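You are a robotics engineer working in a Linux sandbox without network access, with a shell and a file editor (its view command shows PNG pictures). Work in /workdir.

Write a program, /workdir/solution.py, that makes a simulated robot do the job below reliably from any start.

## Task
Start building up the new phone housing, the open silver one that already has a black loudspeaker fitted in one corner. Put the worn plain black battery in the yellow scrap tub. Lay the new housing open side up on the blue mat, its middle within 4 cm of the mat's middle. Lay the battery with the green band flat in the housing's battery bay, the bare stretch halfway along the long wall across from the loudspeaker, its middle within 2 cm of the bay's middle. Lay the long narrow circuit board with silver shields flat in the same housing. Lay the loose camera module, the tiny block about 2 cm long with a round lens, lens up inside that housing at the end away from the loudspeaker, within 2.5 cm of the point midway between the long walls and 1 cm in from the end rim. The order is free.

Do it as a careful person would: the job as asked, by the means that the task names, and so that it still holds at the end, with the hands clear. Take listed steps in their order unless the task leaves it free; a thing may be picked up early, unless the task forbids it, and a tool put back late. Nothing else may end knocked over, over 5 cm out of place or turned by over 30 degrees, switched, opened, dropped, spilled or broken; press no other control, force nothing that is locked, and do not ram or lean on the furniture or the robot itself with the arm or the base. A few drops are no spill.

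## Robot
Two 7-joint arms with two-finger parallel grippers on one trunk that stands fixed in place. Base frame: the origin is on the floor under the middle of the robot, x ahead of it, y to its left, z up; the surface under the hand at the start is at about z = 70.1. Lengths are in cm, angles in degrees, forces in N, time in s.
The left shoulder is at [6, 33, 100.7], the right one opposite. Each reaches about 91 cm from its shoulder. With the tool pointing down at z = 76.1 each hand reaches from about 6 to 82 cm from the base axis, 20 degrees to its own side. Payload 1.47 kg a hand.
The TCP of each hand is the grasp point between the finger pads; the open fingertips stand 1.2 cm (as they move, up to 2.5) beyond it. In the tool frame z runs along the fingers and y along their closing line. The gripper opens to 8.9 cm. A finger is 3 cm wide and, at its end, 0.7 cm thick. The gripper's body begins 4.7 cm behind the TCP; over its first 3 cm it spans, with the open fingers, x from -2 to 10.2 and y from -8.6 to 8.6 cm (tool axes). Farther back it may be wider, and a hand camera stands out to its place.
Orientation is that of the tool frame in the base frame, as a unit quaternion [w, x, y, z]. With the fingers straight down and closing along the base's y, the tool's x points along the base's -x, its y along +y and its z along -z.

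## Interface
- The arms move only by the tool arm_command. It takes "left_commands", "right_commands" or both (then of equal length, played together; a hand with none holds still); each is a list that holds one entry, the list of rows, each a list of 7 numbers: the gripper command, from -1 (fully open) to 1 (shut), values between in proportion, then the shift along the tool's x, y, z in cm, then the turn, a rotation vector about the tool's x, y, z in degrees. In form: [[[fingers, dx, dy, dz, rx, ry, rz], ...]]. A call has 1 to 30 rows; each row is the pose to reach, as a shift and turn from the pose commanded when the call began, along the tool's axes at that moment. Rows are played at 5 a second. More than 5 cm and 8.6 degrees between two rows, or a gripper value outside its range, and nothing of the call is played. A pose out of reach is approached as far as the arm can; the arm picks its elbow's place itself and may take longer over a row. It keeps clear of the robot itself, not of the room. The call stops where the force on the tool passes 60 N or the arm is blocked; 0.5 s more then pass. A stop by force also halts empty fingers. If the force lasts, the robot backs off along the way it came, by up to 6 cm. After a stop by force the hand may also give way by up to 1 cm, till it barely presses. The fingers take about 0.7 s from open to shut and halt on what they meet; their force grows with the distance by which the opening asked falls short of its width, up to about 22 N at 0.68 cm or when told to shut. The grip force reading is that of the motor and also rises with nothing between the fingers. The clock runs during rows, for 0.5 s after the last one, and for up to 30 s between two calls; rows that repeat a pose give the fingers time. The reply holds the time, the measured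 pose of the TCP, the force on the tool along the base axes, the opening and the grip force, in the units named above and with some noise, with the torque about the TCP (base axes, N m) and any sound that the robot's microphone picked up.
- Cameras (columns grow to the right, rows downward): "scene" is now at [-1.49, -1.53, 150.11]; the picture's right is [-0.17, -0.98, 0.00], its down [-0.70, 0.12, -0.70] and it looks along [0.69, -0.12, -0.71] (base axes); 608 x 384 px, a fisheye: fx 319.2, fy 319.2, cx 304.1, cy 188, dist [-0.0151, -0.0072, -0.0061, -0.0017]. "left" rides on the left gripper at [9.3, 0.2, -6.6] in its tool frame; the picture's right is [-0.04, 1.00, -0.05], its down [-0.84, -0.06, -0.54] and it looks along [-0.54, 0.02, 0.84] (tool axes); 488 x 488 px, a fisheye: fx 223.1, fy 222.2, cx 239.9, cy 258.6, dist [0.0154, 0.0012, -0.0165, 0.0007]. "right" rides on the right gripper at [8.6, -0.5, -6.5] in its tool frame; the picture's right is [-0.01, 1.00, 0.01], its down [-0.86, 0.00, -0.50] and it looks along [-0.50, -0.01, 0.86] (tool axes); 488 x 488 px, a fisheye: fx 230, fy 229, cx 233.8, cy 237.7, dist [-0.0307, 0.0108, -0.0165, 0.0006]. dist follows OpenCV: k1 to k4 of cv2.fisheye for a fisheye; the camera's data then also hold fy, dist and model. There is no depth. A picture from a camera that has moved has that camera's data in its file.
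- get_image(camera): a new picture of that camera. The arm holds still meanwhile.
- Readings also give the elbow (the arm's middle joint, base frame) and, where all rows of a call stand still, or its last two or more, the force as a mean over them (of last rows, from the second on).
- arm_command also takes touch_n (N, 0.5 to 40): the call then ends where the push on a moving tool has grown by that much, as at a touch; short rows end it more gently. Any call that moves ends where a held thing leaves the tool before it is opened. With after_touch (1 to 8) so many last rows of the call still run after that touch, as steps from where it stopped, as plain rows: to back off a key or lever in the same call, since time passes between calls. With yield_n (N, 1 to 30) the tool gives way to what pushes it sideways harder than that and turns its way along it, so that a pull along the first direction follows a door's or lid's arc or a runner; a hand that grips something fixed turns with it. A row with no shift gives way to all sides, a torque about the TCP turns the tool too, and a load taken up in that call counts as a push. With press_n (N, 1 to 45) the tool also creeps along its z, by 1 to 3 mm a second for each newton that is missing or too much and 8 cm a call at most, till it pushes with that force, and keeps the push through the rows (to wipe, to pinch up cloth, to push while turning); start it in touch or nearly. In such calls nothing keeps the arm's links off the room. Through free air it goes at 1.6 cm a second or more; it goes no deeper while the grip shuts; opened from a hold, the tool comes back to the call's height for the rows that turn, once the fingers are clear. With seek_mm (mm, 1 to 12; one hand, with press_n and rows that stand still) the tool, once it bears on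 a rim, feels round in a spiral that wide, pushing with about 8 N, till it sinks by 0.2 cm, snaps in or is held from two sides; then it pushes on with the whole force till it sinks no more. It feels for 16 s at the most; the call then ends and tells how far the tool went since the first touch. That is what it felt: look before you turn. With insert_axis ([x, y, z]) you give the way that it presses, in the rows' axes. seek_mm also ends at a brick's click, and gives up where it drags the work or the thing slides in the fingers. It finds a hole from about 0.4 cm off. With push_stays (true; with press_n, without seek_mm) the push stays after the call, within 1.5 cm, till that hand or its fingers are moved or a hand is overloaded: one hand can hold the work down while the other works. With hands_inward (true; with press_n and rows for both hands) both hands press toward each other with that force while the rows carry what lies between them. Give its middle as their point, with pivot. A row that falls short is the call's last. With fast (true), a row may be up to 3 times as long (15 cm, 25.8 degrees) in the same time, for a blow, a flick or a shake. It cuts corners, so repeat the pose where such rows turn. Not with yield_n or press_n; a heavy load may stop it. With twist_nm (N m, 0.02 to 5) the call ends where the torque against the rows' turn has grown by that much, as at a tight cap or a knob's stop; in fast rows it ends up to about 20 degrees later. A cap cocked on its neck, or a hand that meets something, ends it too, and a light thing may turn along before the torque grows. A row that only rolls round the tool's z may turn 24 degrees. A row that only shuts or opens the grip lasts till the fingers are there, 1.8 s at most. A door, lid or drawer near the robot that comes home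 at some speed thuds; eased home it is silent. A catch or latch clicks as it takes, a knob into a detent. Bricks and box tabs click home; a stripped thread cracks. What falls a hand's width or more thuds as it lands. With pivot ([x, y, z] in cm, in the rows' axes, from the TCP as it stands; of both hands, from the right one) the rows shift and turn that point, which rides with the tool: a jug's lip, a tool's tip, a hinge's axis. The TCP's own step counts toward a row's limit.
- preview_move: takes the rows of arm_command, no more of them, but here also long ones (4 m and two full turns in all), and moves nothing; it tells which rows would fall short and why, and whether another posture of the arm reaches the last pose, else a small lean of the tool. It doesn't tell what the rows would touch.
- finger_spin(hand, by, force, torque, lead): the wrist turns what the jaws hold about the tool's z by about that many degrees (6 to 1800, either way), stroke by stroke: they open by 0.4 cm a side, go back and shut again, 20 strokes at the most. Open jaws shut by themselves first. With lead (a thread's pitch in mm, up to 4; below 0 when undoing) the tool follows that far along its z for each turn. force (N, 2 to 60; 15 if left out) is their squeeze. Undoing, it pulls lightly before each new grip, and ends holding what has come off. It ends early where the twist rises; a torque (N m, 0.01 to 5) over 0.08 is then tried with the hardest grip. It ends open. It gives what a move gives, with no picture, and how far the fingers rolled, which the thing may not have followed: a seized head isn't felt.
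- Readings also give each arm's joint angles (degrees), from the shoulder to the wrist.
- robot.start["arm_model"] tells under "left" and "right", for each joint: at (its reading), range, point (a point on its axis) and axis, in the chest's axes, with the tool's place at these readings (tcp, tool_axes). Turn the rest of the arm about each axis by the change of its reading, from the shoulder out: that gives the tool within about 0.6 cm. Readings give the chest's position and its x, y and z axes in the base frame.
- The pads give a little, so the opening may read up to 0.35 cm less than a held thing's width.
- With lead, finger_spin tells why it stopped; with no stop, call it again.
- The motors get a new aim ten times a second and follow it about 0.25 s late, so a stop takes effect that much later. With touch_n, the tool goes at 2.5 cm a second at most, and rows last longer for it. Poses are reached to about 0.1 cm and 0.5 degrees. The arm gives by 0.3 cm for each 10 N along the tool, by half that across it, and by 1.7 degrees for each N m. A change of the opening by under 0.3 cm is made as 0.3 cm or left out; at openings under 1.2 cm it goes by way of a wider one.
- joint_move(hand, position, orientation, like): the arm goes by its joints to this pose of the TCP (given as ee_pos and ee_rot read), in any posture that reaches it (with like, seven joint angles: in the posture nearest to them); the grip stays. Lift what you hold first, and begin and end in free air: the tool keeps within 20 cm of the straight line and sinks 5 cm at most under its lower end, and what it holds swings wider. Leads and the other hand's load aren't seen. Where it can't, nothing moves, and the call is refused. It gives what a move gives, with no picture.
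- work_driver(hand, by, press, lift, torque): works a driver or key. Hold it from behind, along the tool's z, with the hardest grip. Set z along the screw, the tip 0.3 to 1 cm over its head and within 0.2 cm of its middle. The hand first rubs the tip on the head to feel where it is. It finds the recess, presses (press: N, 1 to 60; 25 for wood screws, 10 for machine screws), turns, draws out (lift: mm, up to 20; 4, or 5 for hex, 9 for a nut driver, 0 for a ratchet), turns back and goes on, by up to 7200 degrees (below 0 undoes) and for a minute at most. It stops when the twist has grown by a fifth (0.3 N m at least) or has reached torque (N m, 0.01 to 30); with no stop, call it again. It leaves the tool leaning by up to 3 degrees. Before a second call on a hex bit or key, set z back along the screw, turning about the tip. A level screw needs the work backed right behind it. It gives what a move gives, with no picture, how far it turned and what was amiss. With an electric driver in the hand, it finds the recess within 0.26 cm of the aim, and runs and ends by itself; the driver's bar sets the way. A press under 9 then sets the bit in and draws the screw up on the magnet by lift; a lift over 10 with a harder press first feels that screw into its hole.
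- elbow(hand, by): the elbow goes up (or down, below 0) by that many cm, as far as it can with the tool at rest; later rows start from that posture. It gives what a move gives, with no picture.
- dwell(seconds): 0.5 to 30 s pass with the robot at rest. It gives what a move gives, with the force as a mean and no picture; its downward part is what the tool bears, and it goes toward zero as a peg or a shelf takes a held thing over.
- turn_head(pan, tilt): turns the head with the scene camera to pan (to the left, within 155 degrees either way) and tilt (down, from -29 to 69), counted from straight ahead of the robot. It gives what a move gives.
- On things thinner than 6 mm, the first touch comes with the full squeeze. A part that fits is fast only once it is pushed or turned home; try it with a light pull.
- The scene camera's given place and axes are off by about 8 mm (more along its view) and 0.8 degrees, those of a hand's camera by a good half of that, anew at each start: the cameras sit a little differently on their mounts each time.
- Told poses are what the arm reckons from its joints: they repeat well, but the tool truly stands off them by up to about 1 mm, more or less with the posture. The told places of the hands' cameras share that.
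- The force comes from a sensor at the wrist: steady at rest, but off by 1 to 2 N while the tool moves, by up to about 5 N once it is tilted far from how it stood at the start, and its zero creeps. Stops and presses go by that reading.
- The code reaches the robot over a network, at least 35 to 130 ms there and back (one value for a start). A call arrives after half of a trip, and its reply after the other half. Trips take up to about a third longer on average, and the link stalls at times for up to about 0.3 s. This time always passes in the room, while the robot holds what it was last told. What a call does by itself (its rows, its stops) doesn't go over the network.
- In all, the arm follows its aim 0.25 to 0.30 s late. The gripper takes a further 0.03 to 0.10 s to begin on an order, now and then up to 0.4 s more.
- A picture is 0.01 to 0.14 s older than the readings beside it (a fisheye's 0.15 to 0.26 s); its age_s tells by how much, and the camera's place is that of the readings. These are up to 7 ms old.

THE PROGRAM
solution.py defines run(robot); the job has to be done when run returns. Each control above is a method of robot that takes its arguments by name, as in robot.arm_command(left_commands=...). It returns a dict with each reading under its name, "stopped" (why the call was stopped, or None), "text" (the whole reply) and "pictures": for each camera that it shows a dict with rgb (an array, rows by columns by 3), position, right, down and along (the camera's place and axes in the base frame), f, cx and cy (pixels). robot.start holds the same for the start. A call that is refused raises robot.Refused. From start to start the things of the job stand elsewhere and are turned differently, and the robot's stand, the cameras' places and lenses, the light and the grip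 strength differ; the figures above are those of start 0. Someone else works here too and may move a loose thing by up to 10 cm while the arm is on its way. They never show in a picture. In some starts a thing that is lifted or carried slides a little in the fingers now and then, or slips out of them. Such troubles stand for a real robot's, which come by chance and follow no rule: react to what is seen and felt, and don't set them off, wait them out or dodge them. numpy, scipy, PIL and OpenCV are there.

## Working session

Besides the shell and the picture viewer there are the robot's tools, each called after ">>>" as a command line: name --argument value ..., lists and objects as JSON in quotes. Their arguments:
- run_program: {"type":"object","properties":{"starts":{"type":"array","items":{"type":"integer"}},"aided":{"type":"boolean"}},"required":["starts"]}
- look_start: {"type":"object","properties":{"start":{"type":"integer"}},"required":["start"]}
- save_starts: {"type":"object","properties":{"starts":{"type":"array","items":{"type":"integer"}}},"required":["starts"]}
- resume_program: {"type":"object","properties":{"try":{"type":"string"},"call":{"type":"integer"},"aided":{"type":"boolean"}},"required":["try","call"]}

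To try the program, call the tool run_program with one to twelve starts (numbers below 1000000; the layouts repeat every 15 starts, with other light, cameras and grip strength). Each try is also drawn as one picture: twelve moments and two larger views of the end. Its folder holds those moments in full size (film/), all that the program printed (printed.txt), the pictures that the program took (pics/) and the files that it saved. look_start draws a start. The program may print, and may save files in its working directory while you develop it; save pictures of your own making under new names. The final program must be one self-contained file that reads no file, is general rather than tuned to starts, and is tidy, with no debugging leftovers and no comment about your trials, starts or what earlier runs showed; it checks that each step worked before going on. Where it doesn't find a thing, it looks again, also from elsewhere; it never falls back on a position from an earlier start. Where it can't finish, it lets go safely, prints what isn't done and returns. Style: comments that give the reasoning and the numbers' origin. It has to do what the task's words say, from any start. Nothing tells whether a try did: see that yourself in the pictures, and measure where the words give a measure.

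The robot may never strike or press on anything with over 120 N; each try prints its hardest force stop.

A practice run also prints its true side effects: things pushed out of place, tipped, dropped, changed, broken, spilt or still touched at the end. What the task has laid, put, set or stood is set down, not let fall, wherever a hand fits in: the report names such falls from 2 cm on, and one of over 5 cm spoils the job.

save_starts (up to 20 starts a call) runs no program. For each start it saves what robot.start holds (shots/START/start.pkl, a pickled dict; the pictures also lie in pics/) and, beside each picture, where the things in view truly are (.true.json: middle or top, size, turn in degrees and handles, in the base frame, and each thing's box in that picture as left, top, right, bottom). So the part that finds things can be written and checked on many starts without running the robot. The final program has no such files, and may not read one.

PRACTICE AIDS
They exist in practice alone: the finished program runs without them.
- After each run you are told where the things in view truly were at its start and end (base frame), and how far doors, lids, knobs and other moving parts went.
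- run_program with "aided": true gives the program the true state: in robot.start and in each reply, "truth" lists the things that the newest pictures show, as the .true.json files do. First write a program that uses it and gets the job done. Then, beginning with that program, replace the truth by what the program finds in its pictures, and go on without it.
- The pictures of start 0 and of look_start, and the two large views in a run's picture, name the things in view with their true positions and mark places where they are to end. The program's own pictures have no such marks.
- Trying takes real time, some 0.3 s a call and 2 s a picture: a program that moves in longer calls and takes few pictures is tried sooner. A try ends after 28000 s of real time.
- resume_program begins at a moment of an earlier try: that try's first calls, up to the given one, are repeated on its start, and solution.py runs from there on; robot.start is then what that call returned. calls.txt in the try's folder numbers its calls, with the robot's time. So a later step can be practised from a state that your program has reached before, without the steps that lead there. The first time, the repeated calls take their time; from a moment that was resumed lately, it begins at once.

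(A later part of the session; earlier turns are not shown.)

View /workdir/view/a.png

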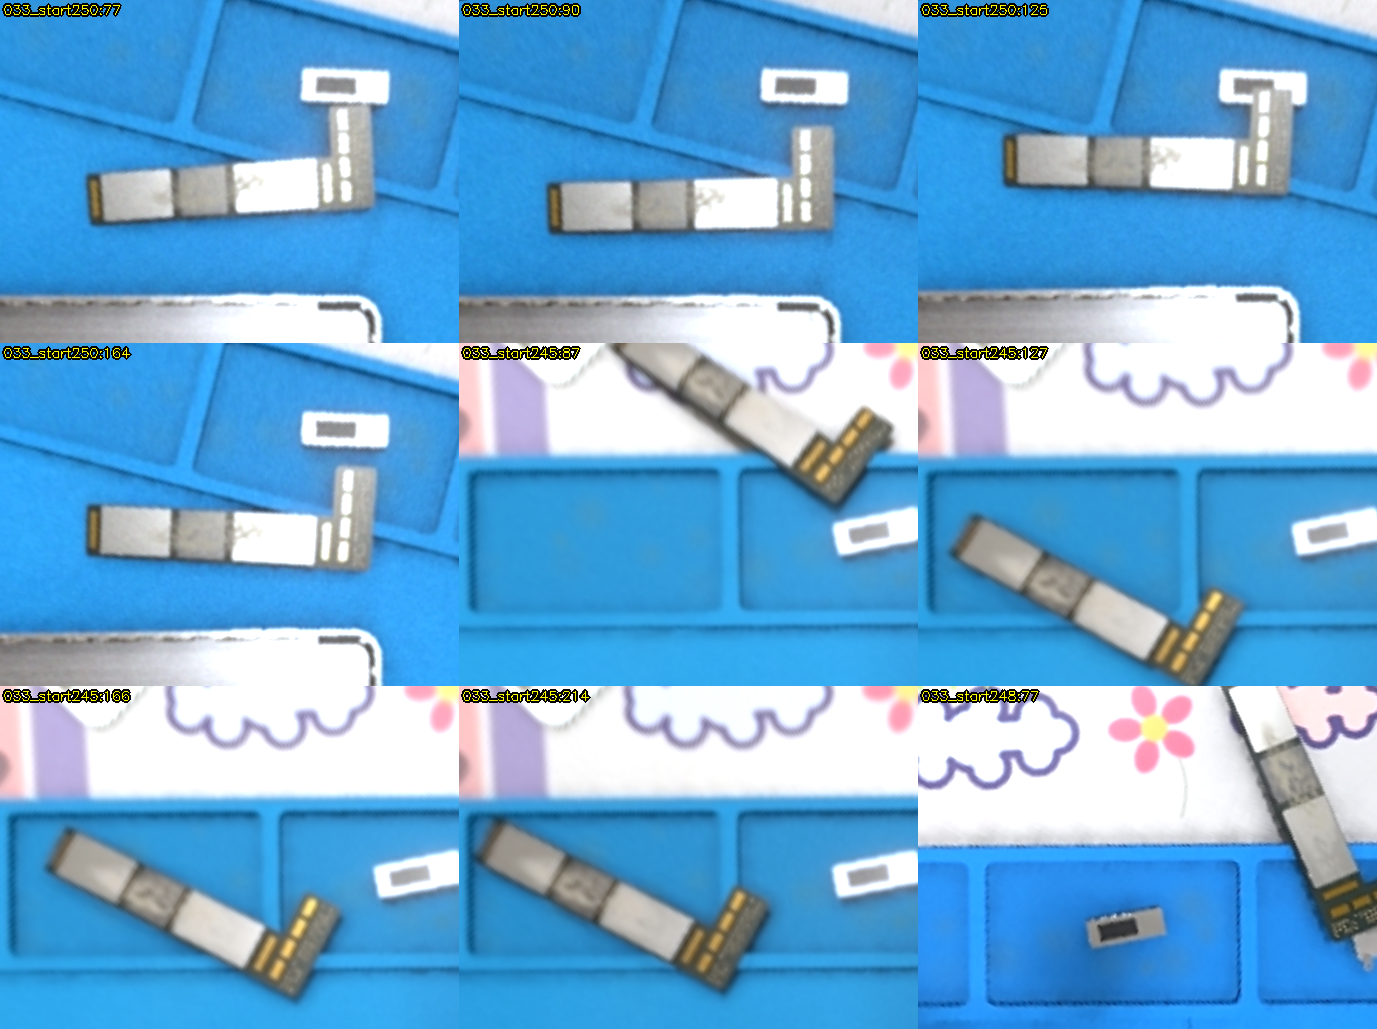

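```bash
cd /workdir/dev && f(){ awk -v a=$2 -v b=$3 '$1>=a && $1<=b' ../runs/033_start$1/log.txt | grep -v "fit \|locate\|lies" | sed 's/ el .*//; s/  */ /g' | cut -c1-130; echo; }; f 245 569 579; f 245 622 632; f 245 728 739; f 250 428 438; f 250 375 385; grep "= feel\|find_mat" ../runs/033_start245/log.txt | head -3 | cut -c1-200;  grep "find_mat" ../runs/033_start250/log.txt | cut -c1-200
```

```text
570 753.9 . arm_c r [61.48 9.59 74.24] o 2.56 F [-0.1 -0.1 0.6] M [-0.02 0.01 0.01]
571 755.2 . arm_c r [61.49 9.59 74.24] o 2.56 F [-0.2 0. 0.7] M [-0.01 0.03 0.02]
571 755.2 = feel right <61.47 9.63 74.23 y56.0 t0.0> -> 0.01 (0.0s) 
572 756.0 . arm_c r [61.45 9.7 74.25] o 2.56 F [-0.1 0.2 0.2] M [-0.02 0. 0.01]
573 757.2 . arm_c r [61.47 9.68 74.27] o 2.16 F [0. 0.1 0.1] M [-0.03 0.01 0. ]
574 758.8 . arm_c r [61.5 9.66 74.26] o 2.20 F [-0.1 0.6 0.5] M [0. 0. 0.]
574 758.8 = feel right <61.47 9.63 73.64 y56.0 t0.0> -> 0.62 (0.0s) 
575 759.6 . arm_c r [61.5 9.66 74.25] o 2.20 F [-1.2 -0.6 2.8] M [0.02 0.02 0.02]
576 760.4 . arm_c r [61.5 9.66 74.25] o 2.20 F [-1.3 -0.7 3. ] M [0.01 0.03 0.02]
577 761.6 . arm_c r [61.51 9.68 74.26] o 1.81 F [-0.6 -0.1 2.3] M [ 0. -0.01 0.01]
578 763.4 . arm_c r [61.5 9.73 74.45] o 1.40 F [-1. 0.5 1.9] M [-0.02 0.02 -0.01]
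578 763.4 ! stopped in row 2 (right hand): the held thing left the tool; the commanded pose is now the measured one
579 764.5 . arm_c r [61.61 9.68 74.42] o 2.60 F [ 0. 0.1 -0.4] M [0. 0.01 0. ]
579 764.5 PRINT Trying again: the fingers didn't close on the circuit board alone

623 820.6 . arm_c l [63.65 12.19 74.27] o 2.65 F [-0.8 0.1 0.7] M [ 0.03 -0.05 0.03]
624 822.0 . arm_c l [63.64 12.21 74.27] o 2.65 F [-0.6 0.3 1. ] M [ 0.01 -0.03 0.03]
624 822.0 = feel left <63.62 12.24 74.23 y-124.0 t0.0> -> 0.04 (0.0s) 
625 822.9 . arm_c l [63.59 12.26 74.29] o 2.65 F [-0.8 -0.4 0.7] M [ 0.02 -0.09 0.03]
626 824.1 . arm_c l [63.59 12.27 74.29] o 2.11 F [-0.8 0.1 0.2] M [ 0.01 -0.11 0.03]
627 825.5 . arm_c l [63.6 12.27 74.28] o 2.16 F [-0.9 0.1 0.9] M [ 0.03 -0.08 0.03]
627 825.5 = feel left <63.62 12.24 73.64 y-124.0 t0.0> -> 0.64 (0.0s) 
628 826.3 . arm_c l [63.62 12.25 74.26] o 2.16 F [-2.1 1. 4.6] M [0. 0.05 0. ]
629 827.1 . arm_c l [63.62 12.25 74.29] o 2.16 F [-1.8 0.5 2.7] M [ 0.04 -0.04 0. ]
630 828.1 . arm_c l [63.64 12.28 74.33] o 1.76 F [-1.6 0.6 3.1] M [ 0. -0.07 0.01]
631 829.3 . arm_c l [63.75 12.21 74.45] o 1.32 F [-0.5 0.3 4.5] M [-0.02 -0.08 0.02]
632 831.0 . arm_c l [63.76 12.2 74.47] o 2.56 F [-0.8 -0.2 -0.1] M [ 0.04 -0.12 0.03]
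632 831.0 PRINT Trying again: the fingers didn't close on the circuit board alone

729 950.0 . arm_c r [62.55 9.04 74.25] o 2.60 F [0.1 0. 0.1] M [0.03 0.03 0.01]
730 951.2 . arm_c r [62.55 9.03 74.25] o 2.56 F [-0.2 -0.4 0.1] M [0. 0.05 0.01]
730 951.2 = feel right <62.57 9.04 74.07 y58.0 t0.0> -> 0.18 (0.0s) 
731 952.2 . arm_c r [62.56 9.04 74.38] o 2.56 F [-0.2 0. -0.4] M [ 0.02 -0.01 0.01]
732 953.5 . arm_c r [62.57 9.04 74.35] o 2.16 F [ 0. 0. -0.4] M [0.02 0.01 0.01]
733 954.7 . arm_c r [62.61 9.05 74.25] o 2.20 F [ 0. -0.1 0.1] M [0.02 0.04 0.02]
734 956.1 . arm_c r [62.59 9.05 74.26] o 2.16 F [0.1 0.1 0.4] M [0. 0.04 0.01]
734 956.1 = feel right <62.57 9.04 73.48 y58.0 t0.0> -> 0.78 (0.0s) 
735 956.9 . arm_c r [62.59 9.04 74.25] o 2.20 F [-1.6 -1.4 3.9] M [-0.04 0.14 0.03]
736 957.7 . arm_c r [62.59 9.05 74.25] o 2.20 F [-1. -0.8 2.7] M [-0.02 0.11 0.02]
737 958.9 . arm_c r [62.58 9.09 74.26] o 1.81 F [-1.1 -0.4 2.8] M [-0.02 0.07 0. ]
738 960.7 . arm_c r [62.67 9.13 74.44] o 1.40 F [0.7 0.2 5.1] M [-0.07 0.08 0. ]
739 962.3 . arm_c r [62.65 9.11 74.46] o 2.60 F [-0.1 -0.1 -0.6] M [0.02 0. 0. ]
739 962.3 PRINT Trying again: the fingers didn't close on the circuit board alone

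429 578.2 . arm_c l [59.67 4.97 73.76] o 2.56 F [0.2 0. 0.9] M [-0.02 0.06 0. ]
430 579.2 . arm_c l [59.66 4.96 73.76] o 2.59 F [-0.3 0.4 2.3] M [-0.03 0.09 0.01]
430 579.2 = feel left <59.65 4.94 73.92 y-81.2 t4.8> -> -0.16 (0.0s) 
431 580.0 . arm_c l [59.7 4.99 73.75] o 2.56 F [0. 1.9 2.9] M [ 0.02 0.09 -0.02]
432 581.2 . arm_c l [59.63 4.87 73.76] o 2.21 F [-1.3 1. 3.4] M [0.01 0.14 0.01]
433 582.5 . arm_c l [59.62 4.85 73.76] o 2.16 F [0. 0.2 1. ] M [-0.02 0.06 0.01]
433 582.5 = feel left <59.70 4.94 73.33 y-81.2 t4.8> -> 0.44 (0.0s) 
434 583.3 . arm_c l [59.62 4.86 73.76] o 2.21 F [-0.6 -0.3 3.1] M [-0.03 0.11 0.01]
435 584.1 . arm_c l [59.62 4.86 73.76] o 2.21 F [-0.7 -0.4 3. ] M [-0.03 0.09 0.02]
436 585.3 . arm_c l [59.64 4.9 73.75] o 1.79 F [-1. 0. 2.7] M [-0.01 0.12 0.02]
437 586.9 . arm_c l [59.73 4.88 73.89] o 1.41 F [-0.1 0. 5.4] M [-0.12 0.03 -0.01]
438 588.6 . arm_c l [59.7 4.92 73.85] o 2.59 F [ 0.1 0.4 -0.2] M [-0.07 0.02 -0.01]
438 588.6 PRINT Trying again: the fingers didn't close on the circuit board alone

376 511.0 . arm_c l [60.81 1.82 73.85] o 2.64 F [0.3 0.2 0.5] M [-0.04 0.05 -0.01]
377 512.6 . arm_c l [60.82 1.74 73.84] o 2.64 F [0.1 0. 0.5] M [-0.05 0.05 -0.01]
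377 512.6 = feel left <60.85 1.77 74.01 y-78.5 t0.0> -> -0.17 (0.0s) 
378 513.6 . arm_c l [60.84 1.79 73.86] o 2.64 F [0.4 0.4 0.3] M [-0.04 0.05 -0.01]
379 514.8 . arm_c l [60.84 1.78 73.86] o 2.16 F [0.5 0.2 0.2] M [-0.06 0.05 -0.01]
380 516.1 . arm_c l [60.85 1.78 73.86] o 2.11 F [0.4 0.2 0.2] M [-0.04 0.08 0. ]
380 516.1 = feel left <60.85 1.77 73.42 y-78.5 t0.0> -> 0.44 (0.0s) 
381 516.9 . arm_c l [60.88 1.79 73.84] o 2.11 F [-0.4 0.9 3. ] M [-0.02 0.06 0.01]
382 517.7 . arm_c l [60.88 1.79 73.84] o 2.11 F [-0.4 0.8 3. ] M [0. 0.06 0.01]
383 518.7 . arm_c l [60.93 1.8 73.86] o 1.76 F [0.6 0.9 3.1] M [-0.06 0.03 0. ]
384 519.9 . arm_c l [60.92 1.76 73.93] o 1.36 F [0.6 0. 4.6] M [-0.08 0.07 -0.03]
385 521.5 . arm_c l [60.92 1.78 73.97] o 2.64 F [0.3 0.2 0.1] M [-0.04 0.03 -0.01]
385 521.5 PRINT Trying again: the fingers didn't close on the circuit board alone

  7  11.6 = find_mat [v?] 70.10 -> [<53.20 6.30 70.10 y-4.7 t0.0> 30.86 45.98] (0.0s) 
 10  21.7 = feel left <53.20 6.30 74.12 y-4.7 t0.0> -> -0.03 (0.0s) 
 51  83.1 = find_mat [v1 v2 v3 v4 v5 ..] 71.57 -> [<51.21 5.62 71.57 y-4.5 t0.0> 30.45 45.66] (0.2s) 
  7  13.3 = find_mat [v?] 70.10 -> [<54.40 2.66 70.10 y-6.2 t0.0> 31.01 46.31] (0.0s) 
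 51  85.2 = find_mat [v1 v2 v3 v4 v5 ..] 71.12 -> [<53.02 3.67 71.12 y-6.8 t0.0> 30.69 45.86] (0.2s) 
```

```bash
cd /workdir/dev; grep -h "lies_right circuit board True" ../runs/0[23]*/log.txt | sed 's/.*local <[^t]*t\([0-9.]*\)> true.*> \([0-9]*\)$/\1 \2/' | awk '{printf "%d/%s\n",$1,$2}' | sort | uniq -c | awk '{printf "%s:%s ",$2,$1}'; echo; grep -h "> pick  circuit\|> pick  new batt\|> pick  worn\|didn't close" ../runs/03[0-3]*/log.txt | awk '/pick/{if(k)ok[k]++; match($0,/\) <[^>]*t[0-9.]*>/); s=substr($0,RSTART,RLENGTH); sub(/.*t/,"",s); k=$6" "s; next}{miss[k]++; ok[k]+=0; k=""}END{for(x in ok)print x,ok[x],miss[x]+0}' | sort
```

```text
0/0:5 0/1:24 0/4:203 0/5:139 0/6:2 4/4:3 4/5:2 5/4:1 5/5:1 5/6:1 7/11:1 9/11:3 
battery 0.0> 80 11
battery 10.0> 1 0
battery 15.0> 4 0
battery 20.0> 3 0
battery 25.0> 4 0
battery 30.0> 1 0
battery 35.0> 5 2
battery 40.0> 1 0
board 0.0> 27 24
board 10.0> 8 1
board 15.0> 2 0
board 20.0> 3 0
board 25.0> 1 0
board 35.0> 2 0
```

```bash
cd /workdir && wc -l src/*.py && cat src/30_job.py
```

```text
  403 src/10_vision.py
  244 src/12_things.py
  211 src/20_arms.py
  781 src/30_job.py
   91 src/90_dev.py
 1730 total


# ---------------------------------------------------------------------------- inside the housing

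FLOOR = 0.06       # top of the housing's floor (felt)
WALL = 0.66        # top of its walls (felt)
SKIM = 1.2         # the height at which a part clears the walls even if it droops by 6 degrees
BAY = (-0.67, 1.25)       # middle of the bare stretch across from the loudspeaker
MODULE_SPOT = (6.9, 0.0)  # midway between the long walls, 1 cm in from the end rim

# Where the parts go (u, v, yaws), sharing out the play evenly. The board's strip runs from the
# loudspeaker along that wall and its head across the end. The module lies crosswise between
# that head and the battery, 1.9 cm from its spot: nearer to it, screw bosses would tilt it.
SLOTS = {MODULE: (5.0, -0.05, (90, -90)), BOARD: (2.25, -1.42, (0,)), NEW_BATTERY: (-1.0, 1.3, (0, 180))}
TIGHT_FITS = (BOARD, NEW_BATTERY)  # they end up 3 to 5 mm from a long wall

# What neither a part nor a finger may rest on (u0, u1, v0, v1).
WALLS = ((-7.9, 7.9, 3.72, 3.9), (-7.9, 7.9, -3.9, -3.72), (7.7, 7.9, -3.9, 3.9), (-7.9, -7.7, -3.9, 3.9))
FITTINGS = ((-7.7, -6.4, -3.7, 3.7), (-7.7, -3.05, -3.7, -1.15))  # charging board and loudspeaker


def slots(part, housing):
    u, v, yaws = SLOTS[part]
    return [housing @ level(u, v, FLOOR, yaw) for yaw in yaws]


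def laid_before(part):
    return list(SLOTS)[:list(SLOTS).index(part)] if part in SLOTS else []


def rectangle(pose, u0, u1, v0, v1):
    return apply(pose, [[u0, v0, 0], [u1, v0, 0], [u1, v1, 0], [u0, v1, 0]])[:, :2].astype(np.float32)


def footprint(part, pose, inset=0.0):
    return [rectangle(pose, p.u0 + inset, p.u1 - inset, p.v0 + inset, p.v1 - inset)
            for p in part.body]


def overlap(these, those):
    return any(cv2.intersectConvexConvex(a, b)[0] > 1e-3 for a in these for b in those)


def inside(points, pose, length, width):
    local = apply(np.linalg.inv(pose), points)
    return (np.abs(local[..., 0]) < length / 2) & (np.abs(local[..., 1]) < width / 2)


# --------------------------------------------------------------------------------------- job

STEPS = {WORN_BATTERY: "putting the worn battery in the scrap tub",
         HOUSING: "laying the new housing on the mat",
         MODULE: "laying the camera module in the housing",
         BOARD: "laying the circuit board in the housing",
         NEW_BATTERY: "laying the new battery in its bay"}
MOST_TRIES = 25  # for each part; one is the rule, and a fall in an awkward place may take ten

BENCH_GUESS = 70.1    # as told, give or take about 1 cm; only to begin looking and feeling
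MAT_THICKNESS = 0.25  # felt
SURE = {HOUSING: 0.5, BOARD: 0.5, MODULE: 0.72, NEW_BATTERY: 0.6, WORN_BATTERY: 0.75}
SURE_OUTLINE = 0.82
SLANTS = ([0, 0, 0], [25, 0, 0], [-25, 0, 0], [0, 18, 0], [0, -18, 0])  # a fallen part may lean on something

# Survey views for the left hand, mirrored for the right: the camera's place from the mat's
# middle, heading and lean. They cover the bench, and their widely differing headings and leans
# are what shows up a camera's mounting error.
SURVEY = ((0, 15, 28, -10, 25), (24, 12, 27, -10, 35), (10, 8, 22, 55, 5),
          (10, 0, 24, -80, 10), (6, 10, 22, -140, 0), (26, 0, 26, -20, 35))


class Lost(Exception):
    """A step can't be done."""


@dataclass
class Load:
    arm: Arm
    part: Part
    grip: Grip
    hold: np.ndarray    # the tool's pose in the part's frame
    origin: np.ndarray  # where the part was taken
    height: float       # at which its underside is carried
    photo: tuple        # (view, pose) of it as the fingers closed

    @property
    def pose(self):
        return self.arm.tool @ np.linalg.inv(self.hold)


class Trouble:
    """What has been tried on a part where it lies now, and what was felt there."""

    def __init__(self, part, pose):
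        self.part, self.pose = part, pose
        self.grips, self.pushes, self.made_room = set(), [], False
        self.away = np.zeros(3)  # from what kept a finger up

    def concerns(self, part, pose):
        ends = (0, 180) if part is WORN_BATTERY else (0,)  # its two ends look the same
        return part is self.part and any(alike(pose @ level(0, 0, 0, end), self.pose) for end in ends)

    def has_pushed(self, heading, distance):
        return any(way == heading and abs(wanted - distance) < 0.25 for way, wanted in self.pushes)


class Job:
    def __init__(self, robot):
        self.robot = robot
        self.arms = [Arm(robot, "left"), Arm(robot, "right")]
        self.bench = BENCH_GUESS
        self.mat = self.mat_size = self.tub = self.tub_size = None
        self.overview = []     # the survey's views
        self.close = None      # (place, views) of the last close look, till something is touched
        self.seen = {}         # part: where it was last seen or let go
        self.tries = dict.fromkeys(STEPS, 0)
        self.trouble = None
        self.load = None

    # ........................................................................ getting about

    @property
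    def clear_height(self):
        """Empty fingers travel over the tub, the tallest thing among the parts."""
        return self.bench + TUB_HEIGHT + 2.2

    @property
    def housing(self):
        """The housing once it lies on the mat, whose felt height is surer than a seen one."""
        return self.grounded(self.seen[HOUSING])

    def grounded(self, pose):
        return level(*pose[:2, 3], self.mat[2, 3], yaw_of(pose))

    def nearest_arm(self, place):
        return min(self.arms, key=lambda arm: np.linalg.norm(place_of(place) - arm.shoulder))

    def park(self, arm):
        if apart(arm.tool, arm.rest) > 2:
            arm.rise(self.clear_height)
            arm.move(arm.rest)

    def travel(self, arm, tool, opening):
        """Brings an empty hand to a pose, or over it if it lies low."""
        for other in self.arms:
            if other is not arm:
                self.park(other)
        arm.rise(self.clear_height)
        if apart(arm.tool, tool) > 12:
            arm.lift_elbow()
        arm.asked = opening
        arm.move(raised(tool, max(0, self.clear_height - tip_height(tool, opening))))

    # .............................................................................. looking

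    def prepare(self):
        for arm in self.arms:
            arm.draw_back()
        for arm in self.arms:
            arm.unfold()
        for scene in self.look_about():
            found = find_mat([scene], BENCH_GUESS)
            if found:
                break
        else:
            raise Setback("the blue mat isn't to be seen")
        self.mat, *self.mat_size = found
        self.feel_mat(scene)
        for shift in (0, 4, -4):
            self.survey(shift)
            mounts = calibrate(self.overview, self.mat @ level(9, 0))
            if mounts:
                break
        else:
            raise Setback("the hand cameras' pictures don't agree")
        for arm in self.arms:
            arm.mount = mounts[arm.side]
        self.mat, *self.mat_size = find_mat(self.overview, self.mat[2, 3]) or (self.mat, *self.mat_size)

    def feel_mat(self, scene):
        spot = self.free_places(self.clutter([scene]), 8, 8)[0]
        arm = self.nearest_arm(spot)
        tool = spot @ holding(Grip(0, 0, 0, 2), 0, 0)
        self.travel(arm, raised(tool, 8), 2)
        if arm.feel(raised(tool, 1.5), beyond=3.5) < -3.3:
            raise Setback("the mat isn't to be felt")
        self.mat[2, 3] = tip_height(arm.tool, arm.opening)
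        self.bench = self.mat[2, 3] - MAT_THICKNESS

    def survey(self, shift):
        self.overview = []
        for arm in self.arms:
            for x, y, z, heading, lean in SURVEY:
                eye = apply(self.mat, [x + shift, (y + shift) * arm.outward, z])
                tool = arm.viewpoint(eye, self.clear_height, heading * arm.outward, lean)
                self.overview.append(self.look_from(arm, tool))

    def look_from(self, arm, tool):
        with suppress(Shortfall):  # a picture from nearby serves as well
            self.travel(arm, tool, WIDEST)
        return arm.picture()

    def look_about(self):
        """The head camera's views of the bench, past the resting hands."""
        for pan, tilt in ((0, 52), (25, 58), (-25, 58)):
            for arm in self.arms:
                self.park(arm)
            self.robot.turn_head(pan=pan, tilt=tilt)
            self.robot.dwell(seconds=0.5)
            yield View("scene", self.robot.get_image(camera="scene")["pictures"]["scene"])

    def look_down(self, place, height, beyond=0.0, aside=0.0):
        arm = self.nearest_arm(place)
        eye = place_of(place) + turn(arm.radial(place) * UP) @ [beyond, aside, height]
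        return self.look_from(arm, arm.viewpoint(eye, self.clear_height))

    def look_closely(self, place, tolerance=6, aside=0.0):
        """Three views from 17 cm up and 7 cm apart, which also tell height and tilt. They form
        a triangle, since an edge that runs along the step between two views shows no depth."""
        if self.close is None or apart(self.close[0], place) > tolerance:
            views, arm = [self.look_down(place, 17, 2.5, aside)], self.nearest_arm(place)
            first, axes = arm.tool, turn(arm.radial(place) * UP)
            matward = np.copysign(7, (place_of(self.mat) - place_of(place)) @ axes[:, 1])
            for step in ([-3.5, matward, 0], [-7, 0, 0]):
                views.append(self.look_from(arm, level(*(axes @ step)) @ first))
            self.close = place, views
        return self.close[1]

    def on_mat(self, points, inset=0.0):
        return inside(points, self.mat, *(size - 2 * inset for size in self.mat_size))

    def clutter(self, views):
        """Points on and round the mat that aren't bare mat."""
        points = apply(self.mat, Sheet(self.mat_size[0] + 30, self.mat_size[1] + 30, 0.25).points)
        taken = (colour_share(is_blue, views, points) < 0.5).astype(np.uint8)
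        return points[cv2.morphologyEx(taken, cv2.MORPH_OPEN, np.ones((2, 2), np.uint8)) > 0]

    def free_places(self, clutter, length, width, yaws=(0,), reach=20):
        """Poses on the mat with the least clutter in a box of this size, middlemost first."""
        steps = np.linspace(-reach, reach, 21 if reach > 5 else 5)
        places = [self.mat @ level(x, y, 0, yaw) for x, y in sorted(product(steps, steps), key=np.linalg.norm)
                  for yaw in yaws if np.hypot(x, y) <= reach]
        near = clutter[self.on_mat(clutter, -2)]
        counts = [inside(near, place, length, width).sum() if self.on_mat(place_of(place)) else np.inf
                  for place in places]
        return [place for place, count in zip(places, counts) if count <= min(counts) + 2]

    def candidates(self, part, views, centre, length, width, spacing=4):
        """Poses worth a closer look. A part may lie up to 3 cm up, on the tool case's lid."""
        for height in (3, 0, 1.5) if centre[2, 3] > self.bench + 1.5 else (0, 3, 1.5):
            plane = level(*centre[:2, 3], self.mat[2, 3] + height)
            found = search(part, views, plane, length, width, 200 if part is MODULE else 60)
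            if part is HOUSING:  # once filled, it is known by its outline and its loudspeaker alone
                score, pose = search(part.outline, views, plane, length, width, 1)[0]
                found += [(score, pose @ level(0, 0, 0, flip)) for flip in (0, 180) if score > SURE_OUTLINE]
            chosen = []
            for score, pose in sorted(found, key=by_score, reverse=True):
                if (score > 0.7 * SURE[part] and all(apart(pose, other) > spacing for other in chosen)
                        and has_marks(part, views, pose)):
                    chosen.append(pose)
            yield from chosen[:4]

    def leads(self, part):
        """Places to look for a part: where it was, round that, then all over the bench."""
        everywhere = self.mat @ level(14, -4, 3 * (part is HOUSING)), 66, 84
        if part in self.seen:
            last = self.seen[part]
            yield last
            yield from islice(self.candidates(part, [self.look_down(last, 25)], last, 32, 32), 2)
            yield last
        else:
            yield from islice(self.candidates(part, self.overview, *everywhere), 3)
        self.survey(3)
        yield from islice(self.candidates(part, self.overview, *everywhere), 4)
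        for x, y in product((12, 28, -4), (0, 16, -16)):  # from close by, patch by patch
            yield self.mat @ level(x, y)

    def refine(self, part, views, guess):
        """(by how much the likeness is more than enough, pose), if the part shows near the guess."""
        for look, sure in ((part.outline, SURE_OUTLINE), (part, SURE[part])):
            # Among close neighbours a free height lets each view settle on another's edge.
            score, pose = max((fit(look, views, levelled(guess), freedom) for freedom in (LYING, LEVEL)), key=by_score)
            if part is not MODULE and score > 0.5 * sure:
                slants = SLANTS if part in self.seen and score < sure + 0.1 else SLANTS[:1]
                starts = (pose @ frame(np.zeros(3), turn(slant)) for slant in slants)
                tilted_score, tilted = max((fit(look, views, start, FREE) for start in starts), key=by_score)
                if tilted_score > score and tilt_of(tilted) > 4.5:  # less is lost in the noise
                    score, pose = tilted_score, tilted
            if score > sure and has_marks(part, views, pose) and pose[2, 3] > self.bench - 0.6:
                return score - sure, pose
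            # A part that has fallen across the housing hides some of its rim, or its loudspeaker.
            if part is HOUSING and part in self.seen and score > 0.65 and alike(pose, self.seen[part]):
                return score - 0.65, pose
        return None

    def measure(self, part, lead, aside=0.0):
        """The part's pose from a close look at a place, or None if it isn't near there."""
        views = self.look_closely(lead, aside=aside)
        margin, pose = unmoved = self.refine(part, views, lead) or (0, None)
        if margin > 0.12 and apart(pose, lead) < 0.6:
            return pose
        matches = (self.refine(part, views, guess) for guess in self.candidates(part, views, lead, 20, 20, 1))
        return max(unmoved, next(filter(None, matches), unmoved), key=by_score)[1]

    def locate(self, part):
        for lead, aside in zip(self.leads(part), cycle((0, 4, -4))):  # from aside the glare is another
            pose = self.measure(part, lead, aside)
            if pose is not None and apart(pose, self.close[0]) > 6:
                pose = self.measure(part, pose, aside)
            if pose is not None:
                self.seen[part] = pose
                return pose
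            self.close = None
< truncated lines 320-507 >
...           load.hold = within(pose, load.arm.tool)

    def tub_is_there(self, view):
        """Whether the tub under the load is still where it was measured."""
        shown = (view.clear > 0) & ~silhouette(view, self.load.pose, 10.6, 4.8, 0.4)
        expected = silhouette(view, self.tub, *self.tub_size, TUB_HEIGHT) & shown
        floor = silhouette(view, self.tub, *self.tub_size, 0)  # glare can bleach it
        near = silhouette(view, self.tub, *np.add(self.tub_size, 4), TUB_HEIGHT)
        yellow = is_yellow(view.rgb) & shown & near
        return (yellow & expected & ~floor).sum() > 0.55 * ((yellow | expected) & ~floor).sum()

    def housing_shift(self, view):
        """How the housing has moved since it was measured: a finger beside its wall can nudge it."""
        before = self.housing
        score, now = fit(HOUSING.outline, [view], before, LYING)
        if score > 0.6 and apart(now, before) < 0.3:  # one slanted view tells no finer
            return np.eye(4)
        if score < SURE_OUTLINE:
            raise Setback(f"{HOUSING.name} has moved")
        self.seen[HOUSING] = now
        return now @ np.linalg.inv(before)

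    def lower(self, goal, gap, beyond=0.3):
        """Lowers the load till it or a finger bears, and lets go if that is within `gap` of `goal`."""
        load = self.load
        short = load.arm.feel(goal @ load.hold, beyond)
        self.check_load()
        if short > gap:
            raise Setback(f"something is in the way of {load.part.name}")
        load.arm.set_opening(load.grip.width + 0.5)
        self.load = None
        if self.tub is not None and inside(place_of(goal), self.tub, *self.tub_size):
            load.arm.set_opening(load.grip.width - 1)  # opened, the knuckles may wedge and lift the tub
        load.arm.rise(self.clear_height)

    def put_back(self):
        """Lays a load that can't be delivered where it was taken: that place is known to be free."""
        load = self.load
        self.carry(load.origin, load.height)
        self.lower(load.origin, np.inf)

    def approach(self, goal):
        """Where a load is brought down low. A long part that slips onto a wall from high up may
        turn over, so it comes down beside the housing and crosses the wall just above it."""
        load = self.load
        if load.part not in TIGHT_FITS:
            return goal
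        now, end = (within(self.housing, pose)[1, 3] for pose in (load.pose, goal))
        beside = np.copysign((HOUSING.width + load.part.width) / 2 + 1.5, now)
        return level(*(self.housing[:3, 1] * (beside - end))) @ goal if abs(now) > abs(beside) else goal

    def deliver(self, goal):
        """Near the goal, a look at the load and at its place, and down."""
        load, height, near = self.load, self.load.height, self.approach(goal)
        if load.part is HOUSING:  # it leaves the tool case end first: wherever it may fall, its sides stay free
            self.carry(level(*place_of(load.pose), yaw_of(goal)), height)
        self.carry(near, height)
        low = height if load.part is WORN_BATTERY else min(height, goal[2, 3] + SKIM)
        if height > low + 0.3 and load.arm.feel(raised(near, SKIM) @ load.hold) > 0.3:
            low = load.pose[2, 3] + 0.5
        view = load.arm.picture()
        self.check_load()
        if load.part in TIGHT_FITS:
            self.look_at_load(view)
        if load.part in SLOTS:
            goal = self.housing_shift(view) @ goal
        elif load.part is WORN_BATTERY and not self.tub_is_there(view):
            raise Setback("the tub has moved")
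        self.carry(goal, low)
        if load.part is WORN_BATTERY:
            # The knuckles, 4 cm up the fingers, would jam in the rim if they went to the floor.
            self.lower(raised(goal, 1.0), 2.0, beyond=0)
        elif load.part in TIGHT_FITS:
            # Beside a wall there is no room for a finger; going lower it would wedge the wall aside.
            self.lower(raised(goal, WALL + 0.08), 0.5, beyond=0)
        else:
            self.lower(goal, 0.8)

    def push(self, part, pose, heading, distance):
        """Pushes a part along itself (heading 0 or 180) or across with the back of one finger,
        the hand rolled to hold up the other. Stroke by stroke the finger feels its way down off
        whatever it first stands on. The housing is towed by its wall, with shut fingers inside it."""
        grip = part.grips[0]
        half = (grip.width if heading % 180 else part.length) / 2
        opening, roll, edge, gap = (0, 0, half, 2.2) if part is HOUSING else (3.5, 10, -half, 0.25)
        track = levelled(pose @ level(0, grip.v, 0, heading) @ level(edge - gap, 0))
        finger = frame([-FINGER / 2, 0, 0], turn([0, roll, 0]))
        plan = self.plan(track @ finger, [track @ level(gap + distance, 0) @ finger],
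                         [Grip(-(opening + FINGER) / 2, 0, 90, opening)])
        if plan is None:
            raise Setback(f"{part.name} is out of reach")
        arm, _, hold, _ = plan
        self.travel(arm, track @ finger @ hold, opening)
        self.close, self.seen[part] = None, level(*track[:3, 0] * distance) @ pose
        walls = [rectangle(self.housing, *wall) for wall in WALLS if part in SLOTS]
        marks, height = np.linspace(0, gap + distance, int((gap + distance) / 0.7) + 2), 0
        for begin, end in zip(marks, marks[1:]):
            here, ahead = (track @ level(mark, 0) @ finger @ hold for mark in (begin, end))
            lowest = height - 0.5
            if overlap([rectangle(track, begin - FINGER / 2, marks[-1], -1.5, 1.5)], walls):
                lowest = max(lowest, self.mat[2, 3] + WALL + 0.17 - track[2, 3])
            if arm.tool[2, 3] > here[2, 3] + lowest + 0.15:
                arm.feel(raised(here, lowest))
                height = arm.tool[2, 3] - here[2, 3]
            if arm.feel(raised(ahead, height)) > 0.3:  # pushing harder would drag the mat along
                raise Setback(f"{part.name} has caught on something")
        arm.rise(self.clear_height)

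    def shove_tub(self, shift):
        """Slides the tub along one of its axes, with shut fingers against the middle of its wall."""
        distance = np.linalg.norm(shift)
        wall = self.tub @ level(*-shift[:2] / distance * self.tub_size / 2, 1.2, bearing(shift))
        plan = self.plan(wall @ level(-4, 0), [wall @ level(1, 0)], [Grip(0, 0, yaw, 0) for yaw in (90, 0)])
        if plan is None:
            raise Setback("the tub is out of reach")
        arm, _, hold, _ = plan
        front = apply(hold, list(product((-1.5, 1.5), (-1.1, 1.1), (-1, fingertip(0)))))[:, 0].max()
        self.travel(arm, wall @ level(-front - 1.2, 0) @ hold, 0)
        self.close = None
        height = arm.feel(wall @ level(-front - 1.2, 0) @ hold) + 0.2
        arm.move(wall @ level(-front - 1.2, 0, height) @ hold)
        short = arm.feel(wall @ level(distance - front, 0, height) @ hold)
        self.tub = self.tub @ level(*shift * max(1 - short / distance, 0))
        arm.rise(self.clear_height)

    def pushes(self, part, pose, slot):
        """The four pushes as (heading, distance wanted), best first: toward the part's slot if
        it is in the housing, else away from what hinders the fingers, or into reach."""
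        if part is HOUSING:
            way = step_toward(place_of(self.mat) - place_of(pose), 3)
        elif self.in_housing(part):
            way = place_of(slot) - place_of(pose)
        elif not self.has_room(part, pose, part.grips[0]):
            way = step_toward(place_of(pose) - place_of(self.housing), 2)
        elif self.trouble.away.any():
            way = step_toward(self.trouble.away, 2)
        else:
            way = step_toward(self.nearest_arm(pose).shoulder - place_of(pose), 4)
        return sorted(((heading, way @ (pose @ level(0, 0, 0, heading))[:3, 0]) for heading in (90, -90, 0, 180)),
                      key=lambda push: -push[1])

    def goals(self, part, pose):
        """The poses in which a part may be let go, best first."""
        if part is WORN_BATTERY:  # a far tub that stands crosswise is only reached with the hand rolled
            return [self.tub @ frame(2.8 * UP, turn([roll, 0, 0])) @ level(0, 0, 0.04 * abs(roll) - 2.65, yaw)
                    for roll in (0, 6, -6, 12, -12, 20, -20) for yaw in (0, 180)]
        if part is HOUSING:
            # Along the mat, both hands reach it whichever way a part points. Its bay faces the
            # parts beyond the mat, so the battery needn't pass over the board.
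            return self.free_places(self.mat_clutter(part, pose), 17, 11, (-90, -75, -105), reach=2)
        return slots(part, self.housing)

    def stage(self, part, pose, grips, goals):
        """Lays a part on the mat, where another grip or the other hand can take it on."""
        places = self.free_places(self.mat_clutter(part, pose), part.length + 2, part.width + 5, range(0, 360, 45))
        places = [place for place in places[:80] if self.plan(place, goals, part.grips[:1])]
        if not places:
            raise Lost(f"the place for {part.name} is out of reach")
        plan = self.plan(pose, places, grips)
        if plan is None:
            self.trouble.grips.update(grips)
            raise Setback(f"{part.name} lies too far out to be gripped")
        self.pick(part, pose, *plan)
        self.carry(plan[-1], self.load.height)
        self.lower(plan[-1], 1.0)

    def bring(self, part, pose):
        """One move toward getting a part to its place: a grip with room for the fingers, else
        making that room, else a push that helps, else a grip that has to squeeze in, else any push."""
        if not (self.trouble and self.trouble.concerns(part, pose)):
            self.trouble = Trouble(part, pose)
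        trouble, goals = self.trouble, self.goals(part, pose)
        pushes = [push for push in self.pushes(part, pose, goals[0]) if not trouble.has_pushed(*push)]
        untried = [grip for grip in part.grips if grip not in trouble.grips]
        roomy = [grip for grip in untried if self.has_room(part, pose, grip)]
        if not trouble.made_room and self.tub is not None and self.room_lacking(part, pose).any():
            trouble.made_room = True
            self.shove_tub(self.room_lacking(part, pose))
        elif not (roomy or trouble.made_room) and self.hems_in(part, pose):
            trouble.grips, trouble.made_room = set(), True
            away = -np.copysign(1.4, within(self.housing, pose)[1, 3])  # it was laid with 1.6 cm to spare
            self.lift(HOUSING, self.housing, HOUSING.grips, [self.housing @ level(0, away)])
        elif roomy or (untried and all(distance < 0.25 for _, distance in pushes)):
            # A seen tilt may be 4 degrees off, so each new grip slants the hand differently.
            self.lift(part, levelled(pose, by=(4, 0, 8)[-len(untried)]), roomy or untried, goals)
        elif pushes:
            heading, distance = pushes[0]
            trouble.pushes.append(pushes[0])
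            skew = min((yaw_of(within(pose, goal)) for goal in goals), key=abs)
            if self.in_housing(part) and abs(skew) < 10:  # the flat finger squares it with its slot
                pose = pose @ level(0, 0, 0, skew)
            self.push(part, pose, heading, np.clip(distance, 0.4 if self.in_housing(part) else 2, 4))
        else:
            self.trouble = None
            raise Setback(f"{part.name} doesn't budge")

    def lift(self, part, pose, grips, goals):
        plan = self.plan(pose, goals, grips)
        if plan is None:
            return self.stage(part, pose, grips, goals)
        self.pick(part, pose, *plan)
        return self.deliver(plan[-1])

    def mat_clutter(self, part, pose):
        clutter = self.clutter([self.look_down(self.mat, 30)])
        return clutter[~inside(clutter, pose, part.length + 1.5, part.width + 1.5)]

    # ............................................................................ the whole

    def settle(self, part):
        """Moves a part till it is seen lying right."""
        while self.tries[part] < MOST_TRIES:
            try:
                if part is WORN_BATTERY:
                    self.locate_tub()
                elif part in SLOTS and self.trouble and self.trouble.made_room:
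                    self.locate(HOUSING)  # it stays aside till the part beside it is in
                elif part in SLOTS:
                    self.settle(HOUSING)
                pose = self.locate(part)
                if self.tries[part] and self.resettle_earlier(part):
                    continue
                if self.lies_right(part, pose):
                    return
                self.bring(part, pose)
            except (Setback, self.robot.Refused) as setback:
                print(f"Trying again: {setback}")
                self.close = None
                self.free_hands()
            self.tries[part] += 1
        raise Lost(f"{part.name} wouldn't come to lie right")

    def resettle_earlier(self, part):
        """Puts right what a part has jolted as it fell or slid. Gives whether anything was moved."""
        before = dict(self.tries)
        for other in filter(self.seen.__contains__, laid_before(part)):
            pose = self.measure(other, self.seen[other])
            if pose is None:
                continue
            self.seen[other] = pose
            pinned = overlap(footprint(part, self.seen[part], inset=0.3), footprint(other, pose))
            if not pinned or any(alike(self.seen[part], slot) for slot in slots(part, self.housing)):
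                with suppress(Lost):
                    self.settle(other)
        return self.tries != before

    def free_hands(self):
        with suppress(Setback, self.robot.Refused):
            if self.load:
                self.put_back()
        with suppress(Setback, self.robot.Refused):
            if self.load:  # it can't go back either: set it down where it is
                self.lower(self.seen[self.load.part], np.inf, beyond=0.6)


def run(robot):
    job = Job(robot)
    undone = dict.fromkeys(STEPS, "not begun")
    try:
        job.prepare()
        # A step can disturb an earlier one, so all are gone through till none needs a move.
        before = None
        while job.tries != before:
            before = dict(job.tries)
            for part in STEPS:
                try:
                    job.settle(part)
                    undone.pop(part, None)
                except Lost as why:
                    undone[part] = why
    except (Setback, robot.Refused) as why:
        print(f"Stopping: {why}")
    finally:
        with suppress(Setback, robot.Refused):
            job.free_hands()
        for arm in job.arms:
            with suppress(Setback, robot.Refused):
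                job.park(arm)
    for part, why in undone.items():
        print(f"Not done: {STEPS[part]} ({why})")
    if not undone:
        print("Done: all five parts were seen in their places.")
```

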